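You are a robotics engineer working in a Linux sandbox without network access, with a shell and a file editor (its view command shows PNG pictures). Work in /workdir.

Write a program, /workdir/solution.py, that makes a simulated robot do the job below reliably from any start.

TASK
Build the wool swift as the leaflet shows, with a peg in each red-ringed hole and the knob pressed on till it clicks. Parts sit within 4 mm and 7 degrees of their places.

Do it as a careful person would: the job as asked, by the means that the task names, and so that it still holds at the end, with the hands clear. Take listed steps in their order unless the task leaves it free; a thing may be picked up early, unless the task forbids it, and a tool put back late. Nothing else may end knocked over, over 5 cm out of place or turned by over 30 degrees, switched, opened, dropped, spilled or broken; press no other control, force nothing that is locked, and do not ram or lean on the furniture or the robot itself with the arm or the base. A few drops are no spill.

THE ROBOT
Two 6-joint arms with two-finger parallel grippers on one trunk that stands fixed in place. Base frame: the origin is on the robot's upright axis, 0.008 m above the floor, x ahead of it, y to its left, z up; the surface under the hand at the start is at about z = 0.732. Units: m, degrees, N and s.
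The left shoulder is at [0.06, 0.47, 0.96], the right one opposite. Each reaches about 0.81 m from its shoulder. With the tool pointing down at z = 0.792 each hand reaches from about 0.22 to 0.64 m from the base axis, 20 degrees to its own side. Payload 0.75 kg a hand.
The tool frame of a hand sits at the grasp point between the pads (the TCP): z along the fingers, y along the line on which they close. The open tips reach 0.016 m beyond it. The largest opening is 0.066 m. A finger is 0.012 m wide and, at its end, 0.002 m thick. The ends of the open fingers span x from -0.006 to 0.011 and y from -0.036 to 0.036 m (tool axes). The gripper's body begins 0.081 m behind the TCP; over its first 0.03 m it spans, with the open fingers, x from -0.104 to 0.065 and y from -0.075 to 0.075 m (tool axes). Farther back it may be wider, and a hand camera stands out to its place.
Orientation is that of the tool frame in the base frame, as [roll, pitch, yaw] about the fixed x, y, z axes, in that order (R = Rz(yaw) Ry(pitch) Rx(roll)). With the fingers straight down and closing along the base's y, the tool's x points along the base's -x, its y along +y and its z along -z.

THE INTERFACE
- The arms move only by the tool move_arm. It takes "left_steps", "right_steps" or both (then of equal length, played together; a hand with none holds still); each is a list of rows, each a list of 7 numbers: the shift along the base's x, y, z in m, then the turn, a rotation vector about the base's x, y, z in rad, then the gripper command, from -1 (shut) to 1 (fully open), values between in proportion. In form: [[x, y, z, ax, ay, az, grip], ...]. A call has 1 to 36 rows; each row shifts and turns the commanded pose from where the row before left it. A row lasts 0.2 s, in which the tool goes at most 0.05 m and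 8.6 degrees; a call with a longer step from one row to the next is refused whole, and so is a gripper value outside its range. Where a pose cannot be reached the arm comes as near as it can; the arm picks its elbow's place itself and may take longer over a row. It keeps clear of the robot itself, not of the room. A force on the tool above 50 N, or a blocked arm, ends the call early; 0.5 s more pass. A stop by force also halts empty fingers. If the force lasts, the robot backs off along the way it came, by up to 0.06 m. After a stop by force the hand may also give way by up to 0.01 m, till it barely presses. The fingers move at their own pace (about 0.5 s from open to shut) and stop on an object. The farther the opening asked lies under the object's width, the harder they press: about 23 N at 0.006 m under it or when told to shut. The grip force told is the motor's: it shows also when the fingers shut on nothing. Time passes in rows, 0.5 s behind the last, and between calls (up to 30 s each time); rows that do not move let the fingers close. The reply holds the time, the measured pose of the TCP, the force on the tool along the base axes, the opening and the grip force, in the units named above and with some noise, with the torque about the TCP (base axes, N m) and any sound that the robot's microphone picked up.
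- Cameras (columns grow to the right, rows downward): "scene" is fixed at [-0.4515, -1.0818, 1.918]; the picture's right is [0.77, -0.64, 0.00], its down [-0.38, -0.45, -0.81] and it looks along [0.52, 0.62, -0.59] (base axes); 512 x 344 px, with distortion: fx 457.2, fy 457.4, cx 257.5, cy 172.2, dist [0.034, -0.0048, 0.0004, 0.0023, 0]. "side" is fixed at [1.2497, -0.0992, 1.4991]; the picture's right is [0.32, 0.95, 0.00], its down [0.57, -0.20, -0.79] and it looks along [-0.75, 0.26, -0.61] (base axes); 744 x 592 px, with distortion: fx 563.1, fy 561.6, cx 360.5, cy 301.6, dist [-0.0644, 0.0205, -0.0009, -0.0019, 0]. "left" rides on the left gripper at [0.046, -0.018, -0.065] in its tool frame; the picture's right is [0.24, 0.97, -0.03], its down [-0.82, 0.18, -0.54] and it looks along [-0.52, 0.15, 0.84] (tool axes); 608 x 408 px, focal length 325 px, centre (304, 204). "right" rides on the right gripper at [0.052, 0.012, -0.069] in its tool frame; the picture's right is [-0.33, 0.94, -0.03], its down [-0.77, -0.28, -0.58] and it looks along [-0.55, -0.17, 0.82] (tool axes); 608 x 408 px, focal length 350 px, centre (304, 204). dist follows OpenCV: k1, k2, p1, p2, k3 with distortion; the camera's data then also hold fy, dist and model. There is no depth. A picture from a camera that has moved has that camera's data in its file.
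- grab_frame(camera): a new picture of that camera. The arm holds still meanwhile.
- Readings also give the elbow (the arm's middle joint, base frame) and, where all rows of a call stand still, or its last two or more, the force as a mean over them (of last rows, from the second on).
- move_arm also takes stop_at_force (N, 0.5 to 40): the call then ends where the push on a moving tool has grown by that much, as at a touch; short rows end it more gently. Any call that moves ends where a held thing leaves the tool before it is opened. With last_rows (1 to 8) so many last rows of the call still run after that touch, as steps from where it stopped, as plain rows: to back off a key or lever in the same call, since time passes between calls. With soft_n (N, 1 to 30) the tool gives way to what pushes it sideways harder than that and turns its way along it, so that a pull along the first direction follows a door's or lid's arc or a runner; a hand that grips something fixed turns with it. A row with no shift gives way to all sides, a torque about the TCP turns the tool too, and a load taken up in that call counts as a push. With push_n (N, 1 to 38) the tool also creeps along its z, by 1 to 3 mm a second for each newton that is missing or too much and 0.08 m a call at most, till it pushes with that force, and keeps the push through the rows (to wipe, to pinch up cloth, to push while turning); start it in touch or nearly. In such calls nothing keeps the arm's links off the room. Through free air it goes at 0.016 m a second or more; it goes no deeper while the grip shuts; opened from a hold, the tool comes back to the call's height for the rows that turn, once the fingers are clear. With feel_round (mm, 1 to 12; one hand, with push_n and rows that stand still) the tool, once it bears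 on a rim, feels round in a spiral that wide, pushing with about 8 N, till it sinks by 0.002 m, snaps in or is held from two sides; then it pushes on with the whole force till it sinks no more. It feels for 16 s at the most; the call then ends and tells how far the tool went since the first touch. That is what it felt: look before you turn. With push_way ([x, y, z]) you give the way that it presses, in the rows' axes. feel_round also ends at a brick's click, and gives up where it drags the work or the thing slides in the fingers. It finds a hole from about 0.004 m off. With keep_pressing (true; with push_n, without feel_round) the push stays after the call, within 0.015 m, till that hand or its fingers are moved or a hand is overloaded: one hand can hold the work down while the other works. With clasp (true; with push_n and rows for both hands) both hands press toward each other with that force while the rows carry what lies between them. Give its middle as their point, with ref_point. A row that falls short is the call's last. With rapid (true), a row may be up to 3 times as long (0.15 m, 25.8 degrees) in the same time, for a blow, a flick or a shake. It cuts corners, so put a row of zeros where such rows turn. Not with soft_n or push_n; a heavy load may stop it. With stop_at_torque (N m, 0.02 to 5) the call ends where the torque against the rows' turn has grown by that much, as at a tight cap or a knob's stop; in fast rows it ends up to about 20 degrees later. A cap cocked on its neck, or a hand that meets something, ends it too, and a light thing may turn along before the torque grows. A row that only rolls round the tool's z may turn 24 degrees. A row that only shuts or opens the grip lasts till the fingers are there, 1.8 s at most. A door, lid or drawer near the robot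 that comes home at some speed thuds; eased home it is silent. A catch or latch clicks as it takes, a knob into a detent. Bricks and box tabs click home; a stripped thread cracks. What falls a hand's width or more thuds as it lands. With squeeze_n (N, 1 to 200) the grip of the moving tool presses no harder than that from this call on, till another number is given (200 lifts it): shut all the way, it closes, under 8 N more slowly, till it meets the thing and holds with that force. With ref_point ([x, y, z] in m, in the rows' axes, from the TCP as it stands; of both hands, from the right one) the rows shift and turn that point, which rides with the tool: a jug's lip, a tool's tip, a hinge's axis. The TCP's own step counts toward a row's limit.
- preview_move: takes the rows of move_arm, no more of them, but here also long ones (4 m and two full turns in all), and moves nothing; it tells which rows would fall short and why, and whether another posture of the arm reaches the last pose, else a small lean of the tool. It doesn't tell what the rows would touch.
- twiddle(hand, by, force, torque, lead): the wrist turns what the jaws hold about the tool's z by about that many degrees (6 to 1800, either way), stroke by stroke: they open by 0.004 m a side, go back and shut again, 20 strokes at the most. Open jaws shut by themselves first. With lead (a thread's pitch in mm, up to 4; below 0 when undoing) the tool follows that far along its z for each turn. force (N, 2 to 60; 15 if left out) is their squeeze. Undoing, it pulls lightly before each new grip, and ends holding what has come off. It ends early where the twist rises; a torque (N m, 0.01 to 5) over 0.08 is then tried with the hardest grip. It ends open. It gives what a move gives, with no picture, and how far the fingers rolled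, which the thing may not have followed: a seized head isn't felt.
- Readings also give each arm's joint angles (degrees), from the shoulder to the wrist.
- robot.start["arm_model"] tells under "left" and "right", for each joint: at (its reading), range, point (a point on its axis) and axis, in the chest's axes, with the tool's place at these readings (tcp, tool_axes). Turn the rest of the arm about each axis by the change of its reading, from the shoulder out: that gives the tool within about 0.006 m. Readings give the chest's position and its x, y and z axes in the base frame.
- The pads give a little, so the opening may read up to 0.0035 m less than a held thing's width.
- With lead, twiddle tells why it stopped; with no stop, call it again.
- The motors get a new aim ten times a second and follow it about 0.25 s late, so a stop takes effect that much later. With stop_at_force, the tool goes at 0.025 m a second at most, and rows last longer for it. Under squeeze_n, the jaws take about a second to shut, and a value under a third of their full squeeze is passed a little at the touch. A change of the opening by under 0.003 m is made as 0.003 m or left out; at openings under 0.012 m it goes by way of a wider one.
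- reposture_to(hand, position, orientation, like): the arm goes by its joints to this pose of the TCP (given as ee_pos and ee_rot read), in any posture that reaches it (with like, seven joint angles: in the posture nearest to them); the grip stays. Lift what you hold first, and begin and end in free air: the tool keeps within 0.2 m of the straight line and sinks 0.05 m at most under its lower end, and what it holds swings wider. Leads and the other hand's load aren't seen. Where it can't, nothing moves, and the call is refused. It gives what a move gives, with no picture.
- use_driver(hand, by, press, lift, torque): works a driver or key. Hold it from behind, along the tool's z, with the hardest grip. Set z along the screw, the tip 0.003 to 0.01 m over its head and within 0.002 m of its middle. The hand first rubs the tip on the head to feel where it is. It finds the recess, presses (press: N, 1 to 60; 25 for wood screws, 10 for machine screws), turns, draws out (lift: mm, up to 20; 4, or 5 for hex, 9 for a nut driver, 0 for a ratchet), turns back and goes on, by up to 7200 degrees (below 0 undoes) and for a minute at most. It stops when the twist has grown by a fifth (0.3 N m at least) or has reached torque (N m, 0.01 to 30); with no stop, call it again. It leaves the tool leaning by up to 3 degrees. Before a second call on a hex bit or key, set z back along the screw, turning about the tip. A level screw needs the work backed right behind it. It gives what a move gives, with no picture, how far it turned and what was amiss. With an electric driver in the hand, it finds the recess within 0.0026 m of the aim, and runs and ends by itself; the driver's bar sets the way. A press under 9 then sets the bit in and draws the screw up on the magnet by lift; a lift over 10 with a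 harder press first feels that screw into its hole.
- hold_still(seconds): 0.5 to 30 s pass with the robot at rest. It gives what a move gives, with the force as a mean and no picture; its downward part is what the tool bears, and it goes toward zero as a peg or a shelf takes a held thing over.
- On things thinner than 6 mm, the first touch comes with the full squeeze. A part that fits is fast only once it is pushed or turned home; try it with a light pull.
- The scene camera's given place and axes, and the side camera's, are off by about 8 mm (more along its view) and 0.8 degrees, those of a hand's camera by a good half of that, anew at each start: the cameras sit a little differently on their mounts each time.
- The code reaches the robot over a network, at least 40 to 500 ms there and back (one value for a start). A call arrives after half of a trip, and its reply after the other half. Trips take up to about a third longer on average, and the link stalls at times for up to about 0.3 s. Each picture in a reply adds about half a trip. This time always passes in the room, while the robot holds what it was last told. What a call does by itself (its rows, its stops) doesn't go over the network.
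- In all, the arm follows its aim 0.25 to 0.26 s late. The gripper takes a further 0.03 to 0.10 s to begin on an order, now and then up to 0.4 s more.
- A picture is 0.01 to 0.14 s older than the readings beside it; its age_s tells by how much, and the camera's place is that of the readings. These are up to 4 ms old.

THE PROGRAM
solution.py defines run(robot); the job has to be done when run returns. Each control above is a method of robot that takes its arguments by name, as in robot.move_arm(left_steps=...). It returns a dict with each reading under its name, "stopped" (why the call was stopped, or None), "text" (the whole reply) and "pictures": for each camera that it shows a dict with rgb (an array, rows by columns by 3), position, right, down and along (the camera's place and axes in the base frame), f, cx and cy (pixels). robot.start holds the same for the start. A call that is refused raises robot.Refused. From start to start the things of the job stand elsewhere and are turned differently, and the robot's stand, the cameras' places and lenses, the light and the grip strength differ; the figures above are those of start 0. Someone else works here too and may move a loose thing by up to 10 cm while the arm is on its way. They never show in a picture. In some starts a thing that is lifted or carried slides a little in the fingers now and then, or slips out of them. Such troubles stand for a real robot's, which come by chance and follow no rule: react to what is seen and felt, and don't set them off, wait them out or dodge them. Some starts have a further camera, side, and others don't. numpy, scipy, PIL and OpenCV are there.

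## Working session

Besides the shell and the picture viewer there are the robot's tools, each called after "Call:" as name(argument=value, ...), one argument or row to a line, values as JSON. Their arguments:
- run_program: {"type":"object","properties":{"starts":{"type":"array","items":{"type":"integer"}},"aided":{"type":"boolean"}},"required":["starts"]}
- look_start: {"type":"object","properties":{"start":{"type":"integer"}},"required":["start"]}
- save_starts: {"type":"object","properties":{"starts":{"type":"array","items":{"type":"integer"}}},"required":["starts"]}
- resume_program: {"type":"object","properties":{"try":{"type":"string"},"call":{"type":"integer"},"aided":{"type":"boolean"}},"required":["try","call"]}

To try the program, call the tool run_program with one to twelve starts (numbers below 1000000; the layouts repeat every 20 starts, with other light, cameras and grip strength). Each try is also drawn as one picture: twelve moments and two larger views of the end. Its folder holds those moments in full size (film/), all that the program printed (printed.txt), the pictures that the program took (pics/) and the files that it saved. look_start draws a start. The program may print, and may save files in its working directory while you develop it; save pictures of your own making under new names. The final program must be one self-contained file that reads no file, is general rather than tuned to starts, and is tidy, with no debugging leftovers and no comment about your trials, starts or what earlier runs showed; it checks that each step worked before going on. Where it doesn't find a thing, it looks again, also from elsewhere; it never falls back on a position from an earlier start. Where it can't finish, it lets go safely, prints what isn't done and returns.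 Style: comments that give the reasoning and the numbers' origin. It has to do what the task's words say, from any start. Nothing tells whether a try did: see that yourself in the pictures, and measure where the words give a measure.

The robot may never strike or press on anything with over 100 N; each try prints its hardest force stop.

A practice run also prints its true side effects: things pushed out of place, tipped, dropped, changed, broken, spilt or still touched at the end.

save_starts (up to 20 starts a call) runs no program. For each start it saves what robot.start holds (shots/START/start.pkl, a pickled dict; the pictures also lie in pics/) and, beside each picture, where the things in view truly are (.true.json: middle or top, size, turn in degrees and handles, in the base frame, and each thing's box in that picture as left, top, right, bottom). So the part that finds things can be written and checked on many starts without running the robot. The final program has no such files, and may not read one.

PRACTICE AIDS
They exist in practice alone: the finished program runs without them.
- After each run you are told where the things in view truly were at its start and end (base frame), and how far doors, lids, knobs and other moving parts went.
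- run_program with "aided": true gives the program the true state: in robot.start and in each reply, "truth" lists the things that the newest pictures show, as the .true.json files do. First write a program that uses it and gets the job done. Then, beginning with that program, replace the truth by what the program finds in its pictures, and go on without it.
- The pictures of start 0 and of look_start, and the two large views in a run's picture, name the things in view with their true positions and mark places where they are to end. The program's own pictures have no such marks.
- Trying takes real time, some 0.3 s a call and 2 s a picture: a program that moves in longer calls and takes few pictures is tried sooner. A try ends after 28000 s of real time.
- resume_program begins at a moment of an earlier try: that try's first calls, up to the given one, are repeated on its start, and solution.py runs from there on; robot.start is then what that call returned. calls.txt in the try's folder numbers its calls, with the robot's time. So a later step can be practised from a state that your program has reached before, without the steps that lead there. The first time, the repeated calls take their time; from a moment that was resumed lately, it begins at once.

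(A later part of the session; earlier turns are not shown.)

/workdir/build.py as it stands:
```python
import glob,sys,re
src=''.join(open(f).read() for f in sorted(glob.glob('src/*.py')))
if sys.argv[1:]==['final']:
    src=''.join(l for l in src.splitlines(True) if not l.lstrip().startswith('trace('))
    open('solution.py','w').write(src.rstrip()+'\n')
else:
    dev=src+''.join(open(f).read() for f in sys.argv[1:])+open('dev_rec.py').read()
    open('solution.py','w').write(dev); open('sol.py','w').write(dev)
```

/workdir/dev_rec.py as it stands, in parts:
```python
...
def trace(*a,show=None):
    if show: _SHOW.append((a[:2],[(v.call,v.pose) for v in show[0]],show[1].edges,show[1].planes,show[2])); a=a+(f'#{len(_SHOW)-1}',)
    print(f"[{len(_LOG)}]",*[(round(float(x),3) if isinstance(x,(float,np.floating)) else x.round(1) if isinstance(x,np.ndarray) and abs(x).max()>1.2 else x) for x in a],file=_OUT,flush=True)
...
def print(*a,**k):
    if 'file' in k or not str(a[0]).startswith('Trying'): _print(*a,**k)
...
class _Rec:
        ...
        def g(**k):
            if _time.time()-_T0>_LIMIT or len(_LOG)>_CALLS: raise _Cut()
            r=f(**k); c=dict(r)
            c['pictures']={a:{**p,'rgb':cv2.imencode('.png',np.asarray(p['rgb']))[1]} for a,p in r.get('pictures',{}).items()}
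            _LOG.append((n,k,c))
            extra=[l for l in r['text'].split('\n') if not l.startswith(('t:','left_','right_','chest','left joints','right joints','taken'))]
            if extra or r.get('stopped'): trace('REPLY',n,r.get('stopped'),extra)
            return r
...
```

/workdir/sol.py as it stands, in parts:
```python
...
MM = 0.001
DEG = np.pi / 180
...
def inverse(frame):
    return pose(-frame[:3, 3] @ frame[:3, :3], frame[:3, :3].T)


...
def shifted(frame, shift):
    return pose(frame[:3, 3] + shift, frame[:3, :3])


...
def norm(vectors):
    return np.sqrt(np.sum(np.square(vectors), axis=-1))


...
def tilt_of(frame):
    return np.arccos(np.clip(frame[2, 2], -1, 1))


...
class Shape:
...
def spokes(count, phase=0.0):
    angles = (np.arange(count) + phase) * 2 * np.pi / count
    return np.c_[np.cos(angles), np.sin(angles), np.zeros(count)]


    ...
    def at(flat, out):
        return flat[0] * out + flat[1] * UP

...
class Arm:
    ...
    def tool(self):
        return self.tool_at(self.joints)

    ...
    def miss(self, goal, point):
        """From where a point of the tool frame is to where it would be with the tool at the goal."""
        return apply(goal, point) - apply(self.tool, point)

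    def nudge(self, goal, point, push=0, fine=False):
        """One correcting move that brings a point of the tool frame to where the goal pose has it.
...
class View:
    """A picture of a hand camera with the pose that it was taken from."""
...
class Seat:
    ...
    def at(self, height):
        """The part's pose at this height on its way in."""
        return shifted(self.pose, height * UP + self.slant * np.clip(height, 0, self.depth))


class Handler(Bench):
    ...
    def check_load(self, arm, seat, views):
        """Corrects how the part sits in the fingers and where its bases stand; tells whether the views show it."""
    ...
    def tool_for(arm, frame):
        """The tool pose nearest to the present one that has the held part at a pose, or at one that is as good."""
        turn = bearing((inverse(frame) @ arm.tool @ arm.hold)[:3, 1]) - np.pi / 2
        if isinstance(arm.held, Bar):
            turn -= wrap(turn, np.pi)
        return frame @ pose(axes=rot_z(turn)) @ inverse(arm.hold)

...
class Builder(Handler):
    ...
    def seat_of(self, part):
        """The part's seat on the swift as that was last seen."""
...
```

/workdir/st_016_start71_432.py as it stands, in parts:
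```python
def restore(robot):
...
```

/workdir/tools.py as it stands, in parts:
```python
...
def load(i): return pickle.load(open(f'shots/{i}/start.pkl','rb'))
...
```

```bash
cd /workdir && export OMP_NUM_THREADS=1 && cat tr.py; python tr.py 016_start71 440 448 "peg,arm,cross,knob" x; python dr.py "016*" | cut -c1-220
```

```text
# tr.py run lo hi [name]: readings and truth by call
import pickle,numpy as np,sys
run,lo,hi=sys.argv[1],int(sys.argv[2]),int(sys.argv[3]); names=sys.argv[4].split(',') if len(sys.argv)>4 else ['peg']; moves=len(sys.argv)<6
st,log=pickle.load(open(f'runs/{run}/log.pkl','rb'))
for i in range(lo,min(hi,len(log))):
    n,k,r=log[i]
    if n=='grab_frame':
        t=[(x['name'][-4:],[round(c*1000) for c in x['centre']],x.get('tilt')) for x in r.get('truth') or [] if any(m in x['name'] for m in names)]
        if t or moves: print(i,k['camera'],*t)
    elif moves:
        h='left' if 'left_steps' in k else 'right'; s=np.array(k[h+'_steps'])
        print(i,h,'t',r['t'],len(s),(s[:,:3].sum(0)*1000).round(1),np.degrees(s[:,3:6].sum(0)).round(1),round(s[-1,6],2),'->',r[h+'_ee_pos'],r[h+'_ee_rot'],r[h+'_contact_force'],r[h+'_finger_gap'],r.get('heard') or '')
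440 right ('foot', [399, 59, 763], 0) (' arm', [400, 59, 798], 0) (' arm', [400, 59, 798], 0) (' peg', [504, 79, 859], 1) (' peg', [511, -125, 803], 0) (' peg', [380, 162, 845], 0) (' peg', [515, -190, 803], 0) ('knob', [400, 59, 821], 1)
441 left ('foot', [399, 59, 763], 0) (' arm', [400, 59, 798], 0) (' arm', [400, 59, 798], 0) (' peg', [504, 79, 859], 1) (' peg', [511, -125, 803], 0) (' peg', [380, 162, 845], 0) (' peg', [515, -190, 803], 0) ('knob', [400, 59, 821], 1)
444 right ('foot', [399, 58, 763], 0) (' arm', [398, 57, 798], 0) (' arm', [397, 57, 798], 0) (' peg', [512, 69, 851], 19) (' peg', [511, -125, 803], 0) (' peg', [344, 195, 760], 89) (' peg', [515, -190, 803], 0) ('knob', [397, 56, 821], 3)
445 left ('foot', [399, 58, 763], 0) (' arm', [398, 57, 798], 0) (' arm', [397, 57, 798], 0) (' peg', [512, 69, 851], 19) (' peg', [511, -125, 803], 0) (' peg', [344, 195, 760], 89) (' peg', [515, -190, 803], 0) ('knob', [397, 56, 821], 3)
60 432 1 right 30.0 [0.398 0.249 0.789] tilt 0.389 | true [0.4 0.2] 1 gapz 3 -> (array([ 216.,   17., -115.]), 89) thud
60 535 2 right 30.0 [ 0.2  0.8 -1.3] tilt 1.667 | true [0.1 1.8] 0 gapz 2 -> (array([ -5., -15.,  -9.]), 15) 
60 595 2 left 15.0 [-0.309 -0.031  0.374] tilt 1.059 | true [-0.2 -0.6] 1 gapz 4 -> (array([ -8.,  -1., -71.]), 141) 
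60 664 3 right 15.0 [ 0.359 -0.113 -0.168] tilt 0.543 | true [-2.1  0.3] 2 gapz 3 -> (array([ 140., -127.,  -61.]), 0) thud
60 734 3 left -50.0 [-0.198 -0.346 -1.043] tilt 0.71 | true [-0.3 -0.5] 1 gapz 3 -> (array([ 171., -131.,  -60.]), 0) thud, thud
60 780 4 right 15.0 [ 0.329 -0.085 -0.125] tilt 0.332 | true [-0.4  1.2] 1 gapz 5 -> (array([  1.,  -1., -17.]), 0) 
60 1685 1 right 55.0 [ 0.123  0.132 -0.942] tilt 0.643 | true [ 0.4 -0.2] 1 gapz 2 -> (array([ -1.,   0., -15.]), 0) 
63 403 1 right 50.0 [ 0.638 -0.283 -0.087] tilt 0.928 | true [ 1.3 -1.4] 1 gapz 2 -> (array([-88., -99., -90.]), 108) thud
63 519 2 right 40.0 [ 0.47  -0.475  0.856] tilt 2.017 | true [-1.1 -2.3] 4 gapz 3 -> (array([  39.,   42., -107.]), 89) 
63 618 3 right 20.0 [0.105 0.736 0.022] tilt 1.014 | true [0.8 2. ] 0 gapz 3 -> (array([-24.,  32., -93.]), 107) 
63 689 3 right 60.0 [0.205 0.309 0.328] tilt 0.101 | true [1.7 0.6] 0 gapz 4 -> (array([  0.,  -1., -17.]), 0) 
63 724 4 right 15.0 [ 0.   0.4 -2.3] tilt 1.129 | true [-0.4  1.3] 1 gapz 1 -> (array([  0.,  -1., -14.]), 0) 
65 543 1 right 45.0 [ 0.2 -0.3  1.2] tilt 0.439 | true [-0.1 -0.9] 1 gapz 5 -> (array([202.,  35., -79.]), 127) 
65 596 1 right 35.0 [-0.459  0.119  0.52 ] tilt 1.564 | true [0.2 1.3] 0 gapz 4 -> (array([  5.,  -8., -13.]), 10) 
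65 739 3 right 15.0 [-0.06   0.023 -0.018] tilt 0.761 | true [-0.3  0.2] 1 gapz 4 -> (array([ 96., 107., -48.]), 89) 
65 832 4 right 35.0 [-0.139 -0.151 -0.682] tilt 0.763 | true [-0.4  0.4] 0 gapz 3 -> (array([-14., -18.,  -9.]), 17) 
65 978 4 left 55.0 [0.582 0.222 1.197] tilt 0.121 | true [ 0.3 -0.3] 0 gapz 5 -> (array([ -45.,  -46., -105.]), 89) 
65 1063 1 right 55.0 [ 0.499  0.222 -1.165] tilt 0.315 | true [-0.3  0.3] 0 gapz 3 -> (array([ -9.,   4., -10.]), 11) 
65 1129 1 left 15.0 [-0.018  0.723 -0.087] tilt 1.512 | true [ 1.1 -0.7] 1 gapz 3 -> (array([  36., -190., -103.]), 89) thud, thud, thud, thud
68 610 1 right 35.0 [-0.242 -0.601  0.422] tilt 0.841 | true [-0.7 -0.6] 0 gapz 4 -> (array([  35.,  211., -110.]), 89) thud
68 672 1 left 55.0 [ 0.307 -0.719  1.054] tilt 0.245 | true [ 1. -1.] 0 gapz 5 -> (array([ 109., -449.,  -64.]), 0) thud
68 711 2 right 35.0 [0.29  0.287 0.844] tilt 0.187 | true [0. 1.] 0 gapz 5 -> (array([  40.,   97., -110.]), 89) thud
68 785 3 right 20.0 [ 0.031 -0.1    0.315] tilt 0.115 | true [ 0.4 -0.8] 0 gapz 3 -> (array([  6.,  12., -16.]), 0) 
68 826 4 right 15.0 [0.026 0.209 1.04 ] tilt 1.224 | true [-0.4  0.9] 0 gapz 4 -> (array([-19.,  10., -12.]), 17) 
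68 915 4 right 15.0 [-0.057  0.371  1.064] tilt 0.966 | true [0.2 1.1] 1 gapz 4 -> (array([-21.,   6., -18.]), 0) 
68 980 1 right 40.0 [-0.718  0.208 -0.124] tilt 0.584 | true [-0.5  1.4] 0 gapz 4 -> (array([ 105.,   -5., -109.]), 89) 
69 467 1 right 40.0 [0.4 0.2 1.7] tilt 0.31 | true [ 0.  -0.3] 1 gapz 6 -> (array([-12.,  -1., -14.]), 13) 
69 593 1 right 45.0 [0.3 0.4 1.2] tilt 0.427 | true [-0.   0.1] 1 gapz 5 -> (array([ 241., -326.,  -61.]), 0) thud, thud
69 732 3 right 25.0 [ 0.303 -0.018 -1.164] tilt 0.142 | true [0.4 0. ] 0 gapz 4 -> (array([ 275., -192.,  -60.]), 0) thud, thud, thud
69 797 3 right 45.0 [-0.159 -0.113 -0.462] tilt 0.089 | true [-0.  -0.4] 0 gapz 3 -> (array([ 23., -50., -90.]), 69) 
71 404 1 right 40.0 [ 0.378 -0.098  0.291] tilt 0.91 | true [1.  0.4] 1 gapz 4 -> (array([ -1.,   0., -16.]), 0) 
71 442 2 right 40.0 [ 0.5  0.3 -2. ] tilt 0.943 | true [1.  1.8] 1 gapz 1 -> (array([  8., -10.,  -8.]), 19) 
71 504 1 left -40.0 [ 0.344 -0.151 -0.485] tilt 0.482 | true [-0.2  0.4] 1 gapz 3 -> (array([  0.,   0., -16.]), 0) 
71 558 2 left 25.0 [-0.017  0.291 -0.163] tilt 1.002 | true [0.5 0.4] 1 gapz 4 -> (array([   9., -185.,  -59.]), 0) thud, thud
71 649 3 right 15.0 [ 0.23  -0.242 -0.094] tilt 0.553 | true [-1.1  0.9] 2 gapz 4 -> (array([  1.,  -1., -17.]), 0) 
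71 681 4 right 25.0 [-0.499 -0.258 -0.353] tilt 0.534 | true [-0.9 -1.1] 1 gapz 3 -> (array([ 105.,   33., -106.]), 96) 
73 462 1 right 50.0 [0.128 0.155 0.942] tilt 0.482 | true [-0.3 -0.4] 1 gapz 5 -> (array([  44.,  -42., -110.]), 89) 
73 559 2 right 35.0 [ 0.575  0.176 -0.029] tilt 1.509 | true [1.4 0.5] 1 gapz 3 -> (array([ -2., -13., -11.]), 13) 
73 612 2 left 15.0 [-0.103 -0.201 -0.135] tilt 0.254 | true [-0.6 -0.3] 0 gapz 4 -> (array([ 219.,  -75., -109.]), 89) thud, thud
73 654 3 right 25.0 [-0.065 -0.009 -0.613] tilt 0.157 | true [0.4 0.5] 0 gapz 3 -> (array([ -67.,  -13., -109.]), 89) 
73 747 4 right 30.0 [-0.144 -0.345  0.157] tilt 0.555 | true [-0.7 -0.6] 1 gapz 3 -> (array([  90.,  -60., -108.]), 89) thud, thud
73 815 4 right 60.0 [ 0.169 -0.303  0.12 ] tilt 0.402 | true [-0.4 -1. ] 0 gapz 3 -> (array([ 61., -11., -88.]), 90) 
73 1088 3 right 55.0 [-0.613  0.429 -0.27 ] tilt 0.593 | true [-0.4 -0.5] 1 gapz 3 -> (array([ 18.,  56., -88.]), 90) 
76 393 1 right 35.0 [-0.374 -0.205  0.667] tilt 0.229 | true [-0.7  0. ] 0 gapz 4 -> (array([  62.,   72., -105.]), 89) 
76 455 1 left 55.0 [ 0.13  -0.356  0.454] tilt 0.271 | true [1.9 0.2] 0 gapz 4 -> (array([ -1.,   0., -17.]), 0) 
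76 531 2 right 30.0 [ 0.433 -0.239 -0.069] tilt 0.111 | true [ 0.2 -1.9] 1 gapz 3 -> (array([-108.,  -57.,  -92.]), 106) 
76 625 3 right 15.0 [0.397 0.62  0.739] tilt 0.378 | true [-0.2  0.8] 1 gapz 5 -> (array([104., -99., -94.]), 106) thud, thud
76 713 4 right 15.0 [ 0.143 -0.653 -0.276] tilt 0.902 | true [-0.8 -0.2] 1 gapz 3 -> (array([ 19., -11., -12.]), 25) 
76 843 1 right 35.0 [0.103 0.322 1.155] tilt 0.405 | true [-0.2  0.2] 0 gapz 5 -> (array([-20.,   3., -18.]), 0) 
76 975 2 left 30.0 [ 0.3 -0.3  1.3] tilt 0.424 | true [ 0.4 -1.1] 0 gapz 5 -> (array([-119.,  -76.,  -98.]), 101) 
```

```bash
cd /workdir && export OMP_NUM_THREADS=1 && cat > dr4.py <<'E'
import pickle,numpy as np,re,glob,sys
for d in sorted(glob.glob('runs/'+sys.argv[1])):
    try: log=pickle.load(open(d+'/slim.pkl','rb'))
    except: continue
    for l in open(d+'/trace.txt'):
        if 'grip peg' in l: g=l.split()[2:5]+[l.split('lean')[1].split()[0]]
        if 'peg offset' in l:
            c=int(l[1:l.index(']')])
            if c>=len(log): continue
            n,k,r=log[c]
            if n!='move_arm': continue
            h='left' if 'left_steps' in k else 'right'; s=np.array(k[h+'_steps'])
            if s[0,6]<-.9: continue
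            tcp=np.array(r[h+'_ee_pos']); TT=[log[i][2].get('truth') or [] for i in (c-1,c,c+1)]
            P=lambda T,n='peg':[t for t in T if n in t['name']]
            i0=int(np.argmin([np.linalg.norm(tcp-t['centre']) for t in P(TT[0])]))
            def ch(n,i):
                try: return [(*((np.array(P(T,n)[i]['centre'])-P(TT[0],n)[i]['centre'])*1000).round().astype(int).tolist(),P(T,n)[i]['tilt'])+((int(P(T,n)[i]['yaw']-P(TT[0],n)[i]['yaw']),) if n!='peg' else ()) for T in TT[1:]]
                except Exception as e: return None
            print(d[-2:],c,g[2][0],g[3],'peg',ch('peg',i0),'arm',ch('arm',0),'foot',ch('cross',0),'hand',((tcp-log[c-3][2][h+'_ee_pos'])*1000).round(1) if h+'_ee_pos' in log[c-3][2] else '')
E
python dr4.py "016*" | sed 's/, /,/g'
```

```text
60 432 r 30.0 peg [(216,17,-115,89),(216,17,-115,89)] arm [(0,-2,0,0,-2),(0,-2,0,0,-2)] foot [(1,0,0,0,0),(1,0,0,0,0)] hand [ 0.3  0.4 -0.1]
60 535 r 30.0 peg [(-5,-15,-9,15),(-5,-15,-9,15)] arm [(-3,0,0,0,1),(-3,0,0,0,1)] foot [(0,-2,0,0,0),(0,-2,0,0,0)] hand [-0.5  0.2  0.1]
60 595 l 15.0 peg [(-8,-1,-71,141),(-8,-1,-71,141)] arm [(5,-2,0,0,-11),(5,-2,0,0,-11)] foot [(1,0,0,0,0),(1,0,0,0,0)] hand [0.1 0.  0. ]
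60 664 r 15.0 peg [(189,-26,-108,98),(189,-26,-108,98)] arm [(-3,0,0,0,-16),(-3,0,0,0,-16)] foot [(0,0,0,0,0),(0,0,0,0,0)] hand [ 0.1 -0.4  0.1]
60 734 l -50.0 peg [(-255,-65,-800,89),(-254,-65,-800,89)] arm [(2,-1,0,0,7),(2,-1,0,0,7)] foot [(-1,0,0,0,0),(-1,0,0,0,0)] hand [ 0.   0.1 -0.1]
60 780 r 15.0 peg [(1,-1,-17,0),(1,-1,-17,0)] arm [(1,0,0,0,0),(1,0,0,0,0)] foot [(1,0,0,0,0),(1,0,0,0,0)] hand [0.1 0.  0. ]
60 1685 r 55.0 peg [(-1,0,-15,0),(-1,0,-15,0)] arm [(1,0,0,0,0),(1,0,0,0,0)] foot [(0,0,0,0,0),(0,0,0,0,0)] hand [-0.3 -0.1  0.1]
63 403 r 50.0 peg [(-111,-106,-72,127),(-88,-99,-90,108)] arm [(0,-2,0,0,3),(0,-2,0,0,3)] foot [(0,0,0,0,0),(0,0,0,0,0)] hand [-1.7  1.5  0.1]
63 519 r 40.0 peg [(32,43,-107,89),(39,42,-107,89)] arm [(-1,3,0,0,3),(-1,2,0,0,3)] foot [(0,0,0,0,0),(0,0,0,0,0)] hand [ 0.4  0.1 -0.8]
63 618 r 20.0 peg [(-74,-59,-106,89),(-74,-59,-106,89)] arm [(0,-1,0,0,-10),(0,-1,0,0,-10)] foot [(-1,1,0,0,0),(-1,1,0,0,0)] hand [0. 0. 0.]
63 689 r 60.0 peg [(0,-1,-17,0),(0,-1,-17,0)] arm [(0,0,0,0,0),(0,0,0,0,0)] foot [(0,0,0,0,0),(0,0,0,0,0)] hand [-0.9 -0.5 -1.1]
63 724 r 15.0 peg [(0,-1,-14,1),(0,-1,-14,0)] arm [(0,0,0,0,0),(0,0,0,0,0)] foot [(0,0,0,0,0),(0,0,0,0,0)] hand [0.1 0.2 0.2]
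65 543 r 45.0 peg [(153,6,-52,167),(202,35,-79,127)] arm [(0,-1,0,1,-50),(0,-1,0,0,-50)] foot [(0,-1,0,0,0),(0,-1,0,0,0)] hand [-0.2  0.1  0. ]
65 596 r 35.0 peg [(6,-8,-12,11),(5,-8,-13,10)] arm [(0,0,0,0,0),(0,0,0,0,0)] foot [(0,0,0,0,0),(0,0,0,0,0)] hand [-0.4 -0.4 -3. ]
65 739 r 15.0 peg [(-78,63,-106,92),(-242,318,-854,89)] arm [(4,-1,0,0,12),(4,-1,0,0,12)] foot [(0,-1,0,0,0),(0,-1,0,0,0)] hand [-0.4  0.1  0.1]
65 832 r 35.0 peg [(-14,-18,-9,17),(-14,-18,-9,17)] arm [(-3,1,0,0,-3),(-3,1,0,0,-3)] foot [(0,0,0,0,0),(0,0,0,0,0)] hand [-0.2  0.5  0.8]
65 978 l 55.0 peg [(-45,-46,-105,89),(-45,-46,-105,89)] arm [(0,0,0,0,1),(0,0,0,0,1)] foot [(0,0,0,0,0),(0,0,0,0,0)] hand [ 0.1 -0.2  0.2]
65 1063 r 55.0 peg [(-9,4,-10,11),(-9,4,-10,11)] arm [(0,1,0,0,1),(0,1,0,0,1)] foot [(0,0,0,0,0),(0,0,0,0,0)] hand [0.5 0.1 1.8]
65 1129 l 15.0 peg [(-543,-548,-849,85),(-555,-591,-853,89)] arm [(2,-3,0,0,0),(2,-3,0,0,0)] foot [(1,-1,0,0,0),(1,-1,0,0,0)] hand [-0.8  0.1  0.2]
68 610 r 35.0 peg [(35,211,-110,89),(35,211,-110,89)] arm [(-1,3,0,0,8),(-1,3,0,0,8)] foot [(0,0,0,0,0),(0,0,0,0,0)] hand [ 1.  -0.8  0.1]
68 672 l 55.0 peg [(-243,-62,-775,160),(-114,-54,-861,89)] arm [(1,-3,0,0,1),(1,-3,0,0,1)] foot [(0,0,0,0,1),(0,0,0,0,1)] hand [0. 0. 0.]
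68 711 r 35.0 peg [(41,67,-110,89),(40,97,-110,89)] arm [(-2,-1,0,0,-6),(-2,-1,0,0,-6)] foot [(0,0,0,0,0),(0,0,0,0,0)] hand [0. 0. 0.]
68 785 r 20.0 peg [(6,8,-17,5),(6,12,-16,0)] arm [(1,1,0,0,-4),(4,0,0,0,-5)] foot [(1,-2,0,0,-1),(1,-2,0,0,-1)] hand [-0.3  0.3  0.2]
68 826 r 15.0 peg [(-18,10,-12,16),(-19,10,-12,17)] arm [(1,2,0,0,-4),(1,2,0,0,-4)] foot [(0,1,0,0,0),(0,1,0,0,0)] hand [ 0.2  0.  -0.3]
68 915 r 15.0 peg [(-22,5,-17,2),(-21,6,-18,0)] arm [(-2,0,0,0,-10),(-2,0,0,0,-10)] foot [(-1,0,0,0,0),(-1,0,0,0,0)] hand [0.5 0.3 0.6]
68 980 r 40.0 peg [(197,317,117,38),(303,563,-119,89)] arm [(-1,-3,0,2,2),(-1,-3,0,0,2)] foot [(-1,-2,0,0,0),(-1,-2,0,0,0)] hand [0. 0. 0.]
69 467 r 40.0 peg [(-12,-1,-14,13),(-12,-1,-14,13)] arm [(4,-1,0,0,2),(4,-1,0,0,2)] foot [(1,0,0,0,0),(1,0,0,0,0)] hand [0.4 0.5 1.2]
69 593 r 45.0 peg [(-354,714,-828,98),(-492,931,-855,89)] arm [(2,2,0,0,-8),(2,2,0,0,-8)] foot [(2,1,0,0,0),(2,1,0,0,0)] hand [-0.9  0.4 -1. ]
69 732 r 25.0 peg [(-770,-634,-804,66),(-838,-682,-854,89)] arm [(-2,-3,0,0,-2),(-2,-3,0,0,-2)] foot [(0,1,0,0,0),(0,1,0,0,0)] hand [ 0.3 -0.1  0. ]
69 797 r 45.0 peg [(33,-42,-84,73),(23,-50,-90,69)] arm [(1,0,0,0,-8),(1,0,0,0,-8)] foot [(0,0,0,0,0),(0,0,0,0,0)] hand [0.6 0.2 0.3]
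71 404 r 40.0 peg [(-1,0,-16,0),(-1,0,-16,0)] arm [(0,0,0,0,0),(0,0,0,0,0)] foot [(0,0,0,0,0),(0,0,0,0,0)] hand [-0.7 -0.4 -1.9]
71 442 r 40.0 peg [(10,-10,-10,20),(8,-10,-8,19)] arm [(-2,-2,0,1,-10),(-2,-2,0,0,-10)] foot [(0,-1,0,0,-1),(0,-1,0,0,-1)] hand [0.4 0.  0.3]
71 504 l -40.0 peg [(0,0,-16,0),(0,0,-16,0)] arm [(0,0,0,0,0),(0,0,0,0,0)] foot [(0,0,0,0,0),(0,0,0,0,0)] hand [0.2 0.3 0. ]
71 558 l 25.0 peg [(-13,-58,-9,4),(-368,20,-727,120)] arm [(1,-3,0,1,-30),(4,-5,0,0,-47)] foot [(1,-5,0,0,-1),(1,-5,0,0,-1)] hand [0.1 0.1 0. ]
71 649 r 15.0 peg [(1,-1,-17,0),(1,-1,-17,0)] arm [(0,0,0,0,0),(0,0,0,0,0)] foot [(0,0,0,0,0),(0,0,0,0,0)] hand [-0.4  0.2  0. ]
71 681 r 25.0 peg [(105,33,-106,96),(105,33,-106,96)] arm [(0,-1,0,0,-2),(0,-1,0,0,-2)] foot [(0,0,0,0,0),(0,0,0,0,0)] hand [-0.1 -0.1 -0.3]
73 462 r 50.0 peg [(52,9,-73,127),(44,-42,-110,89)] arm [(-1,-1,0,0,7),(-1,-1,0,0,7)] foot [(-2,-1,0,0,0),(-2,-1,0,0,0)] hand [ 0.3 -0.5 -0.2]
73 559 r 35.0 peg [(-2,-13,-11,13),(-2,-13,-11,13)] arm [(0,-1,0,0,7),(0,-1,0,0,7)] foot [(1,0,0,0,0),(1,0,0,0,0)] hand [ 0.9 -0.3 -0.1]
73 612 l 15.0 peg [(-53,-38,-853,95),(-50,-38,-859,89)] arm [(0,1,0,0,-11),(0,1,0,0,-11)] foot [(1,2,0,0,0),(1,2,0,0,0)] hand [-0.3 -0.3 -0.5]
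73 654 r 25.0 peg [(-67,-13,-109,89),(-67,-13,-109,89)] arm [(0,-1,0,0,-2),(0,-1,0,0,-2)] foot [(0,0,0,0,0),(0,0,0,0,0)] hand [-0.2  0.4  0.4]
73 747 r 30.0 peg [(-126,-16,-808,89),(-126,-16,-808,89)] arm [(0,1,0,0,4),(0,1,0,0,4)] foot [(0,0,0,0,0),(0,0,0,0,0)] hand [-0.1  0.2  0.2]
73 815 r 60.0 peg [(61,-11,-88,90),(61,-11,-88,90)] arm [(1,1,0,0,4),(1,1,0,0,4)] foot [(0,0,0,0,0),(0,0,0,0,0)] hand [0.6 0.5 0.7]
73 1088 r 55.0 peg [(18,56,-88,90),(18,56,-88,90)] arm [(1,1,0,0,0),(1,1,0,0,0)] foot [(-1,0,0,0,1),(-1,0,0,0,1)] hand [ 0.1 -0.3 -0.4]
76 393 r 35.0 peg [(48,67,-105,89),(62,72,-105,89)] arm [(0,1,0,0,3),(0,1,0,0,3)] foot [(1,1,0,0,0),(1,1,0,0,0)] hand [0.1 0.3 1.2]
76 455 l 55.0 peg [(-1,0,-17,0),(-1,0,-17,0)] arm [(0,0,0,0,0),(0,0,0,0,0)] foot [(0,0,0,0,0),(0,0,0,0,0)] hand [-0.1 -0.6 -0.2]
76 531 r 30.0 peg [(-11,-13,-8,9),(-108,-57,-92,106)] arm [(-3,1,0,0,-6),(-1,2,0,0,-6)] foot [(-2,2,0,0,0),(-3,2,0,0,0)] hand [ 0.2  0.1 -0.3]
76 625 r 15.0 peg [(-235,-230,-814,87),(-235,-230,-814,87)] arm [(-1,0,0,0,0),(-1,0,0,0,0)] foot [(0,0,0,0,0),(0,0,0,0,0)] hand [0. 0. 0.]
76 713 r 15.0 peg [(19,-11,-12,25),(19,-11,-12,25)] arm [(0,2,0,0,1),(0,2,0,0,1)] foot [(1,1,0,0,0),(1,1,0,0,0)] hand [0.  0.2 0.1]
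76 843 r 35.0 peg [(-17,4,-18,3),(-20,3,-18,0)] arm [(0,1,0,0,11),(0,1,0,0,11)] foot [(-1,0,0,0,0),(-1,0,0,0,0)] hand [-0.5 -0.1 -2.1]
76 975 l 30.0 peg [(171,90,-113,86),(176,92,-116,89)] arm [(1,-3,0,0,-5),(1,-3,0,0,-5)] foot [(0,0,0,0,0),(0,0,0,0,0)] hand [ 0.6  0.  -0.3]
```

```bash
cd /workdir && export OMP_NUM_THREADS=1
cat > xp.py <<'E'


class Boom(Exception): pass
def tell(B,arm,*tag,memo={}):
    T=arm.reply.get('truth') or []; tip=arm.tool@arm.hold
    P=[t for t in T if 'peg' in t['name']]; A=[t for t in T if 'arm' in t['name']]; F=[t for t in T if 'cross' in t['name']]; K=[t for t in T if 'knob' in t['name']]
    f=lambda t:(*[round(c*1000) for c in t['centre']],t['tilt'])
    seat=memo['seat']=B.seat_of(arm.held) if arm.held else memo['seat']
    off=inverse(seat.at(seat.depth))@tip
    trace('X',*tag,(off[:3,3]/MM).round(1),round(tilt_of(off)/DEG,1),'gap',round(arm.gap*1000,1),'| pegs',*[f(p) for p in P if p['centre'][2]>B.level+.07 or p['tilt']>5],'arms',*[f(a)+(int(a['yaw']),round(1000*(a['foot_top_z'][1]-a['foot_top_z'][0]))) for a in A],'foot',*map(f,F),'knob',*map(f,K))
    if any(p['tilt']>30 for p in P): raise Boom()
E
cat > exp8.py <<'E'


def run(robot):
    B=restore(robot); arm=B.carrier; peg=arm.held
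    def go(h,dx=(0,0,0),within=.6*MM,tries=8):
        seat=B.seat_of(peg); goal=shifted(B.tool_for(arm,seat.at(seat.depth+h*MM)),np.array(dx)*MM)
        for _ in range(tries):
            m=arm.miss(goal,arm.hold[:3,3])
            if norm(m[:2])<within and abs(m[2])<MM: break
            arm.nudge(goal,arm.hold[:3,3],fine=True); tell(B,arm,h,dx)
    B.check_load(arm,B.seat_of(peg),[View(arm),View(arm.other)])
    go(4); B.check_load(arm,B.seat_of(peg),[View(arm),View(arm.other)])
    go(2)
    for h in (-1,-3,-5,-7,-9):
        go(h,tries=4)
        if h<-2:
            for r in (1.5,3):
                for d in spokes(4):
                    go(h,(r*d).round(1).tolist(),tries=1); go(h,tries=2)
E
python build.py st_016_start71_432.py xp.py exp8.py
```

```text
(no output)
```

Call:
resume_program(
  try="016_start71",
  call=432,
  aided=true,
)

```text
start 71: the program ran to its end; ended at 792 s after 108 calls; force stops 0; side effects: swift peg1 is still touched; picture: runs/017_start71/film.png
truly, at the start (base frame, m): swift foot middle [0.484, 0.023, 0.763], turned -112.0 degrees; cross foot middle [0.378, 0.357, 0.763], turned -177.0 degrees; steel spindle middle [0.325, -0.114, 0.783], turned 49.0 degrees; nylon bush middle [0.543, -0.06, 0.759], turned -49.0 degrees; swift arm middle [0.378, 0.412, 0.761], turned 179.0 degrees; swift arm middle [0.346, 0.579, 0.758], turned 50.0 degrees; skein peg middle [0.437, -0.13, 0.803], turned -86.0 degrees; skein peg middle [0.511, -0.125, 0.803], turned 23.0 degrees; skein peg middle [0.441, -0.195, 0.803], turned -71.0 degrees; skein peg middle [0.515, -0.19, 0.803], turned 155.0 degrees; red knob middle [0.29, -0.039, 0.763], turned 24.0 degrees; green work board middle [0.379, 0.126, 0.757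], turned -86.0 degrees; yellow long-sleeved top middle [0.686, -0.031, 0.771], its own corners (two of the hem, then the upper outer ends) [[0.657, -0.114, 0.744], [0.606, 0.025, 0.746], [0.675, 0.064, 0.753], [0.706, -0.027, 0.746]], the middle of its top edge [0.724, -0.001, 0.766], 17% lying open; folded blue top middle [0.719, -0.315, 0.78]; folded blue top middle [0.725, -0.321, 0.755]
truly, at the end (base frame, m): swift foot middle [0.399, 0.059, 0.763], turned -119.0 degrees; cross foot middle [0.399, 0.059, 0.763], turned 151.0 degrees; steel spindle middle [0.399, 0.059, 0.787], turned 115.0 degrees; nylon bush middle [0.398, 0.059, 0.781], turned 59.0 degrees; swift arm middle [0.399, 0.06, 0.798], turned 99.0 degrees; swift arm middle [0.399, 0.06, 0.798], turned 10.0 degrees; skein peg middle [0.502, 0.077, 0.846], turned -116.0 degrees; skein peg middle [0.511, -0.125, 0.803], turned 23.0 degrees; skein peg middle [0.383, 0.163, 0.845], turned -91.0 degrees; skein peg middle [0.515, -0.19, 0.803], turned 155.0 degrees; red knob middle [0.399, 0.06, 0.821], turned 74.0 degrees; green work board middle [0.379, 0.126, 0.757], turned -86.0 degrees; yellow long-sleeved top middle [0.686, -0.031, 0.771], its own corners (two of the hem, then the upper outer ends) [[0.657, -0.114, 0.744], [0.606, 0.025, 0.746], [0.675, 0.064, 0.753], [0.706, -0.027, 0.746]], the middle of its top edge [0.724, -0.001, 0.766], 17% lying open; green shorts middle [0.673, 0.265, 0.774], its own corners (two of the hem, then the upper outer ends) [[0.724, 0.229, 0.743], [0.697, 0.337, 0.744], [0.719, 0.355, 0.768], [0.767, 0.229, 0.747]], the middle of its top edge [0.676, 0.351, 0.788], 20% lying open
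```

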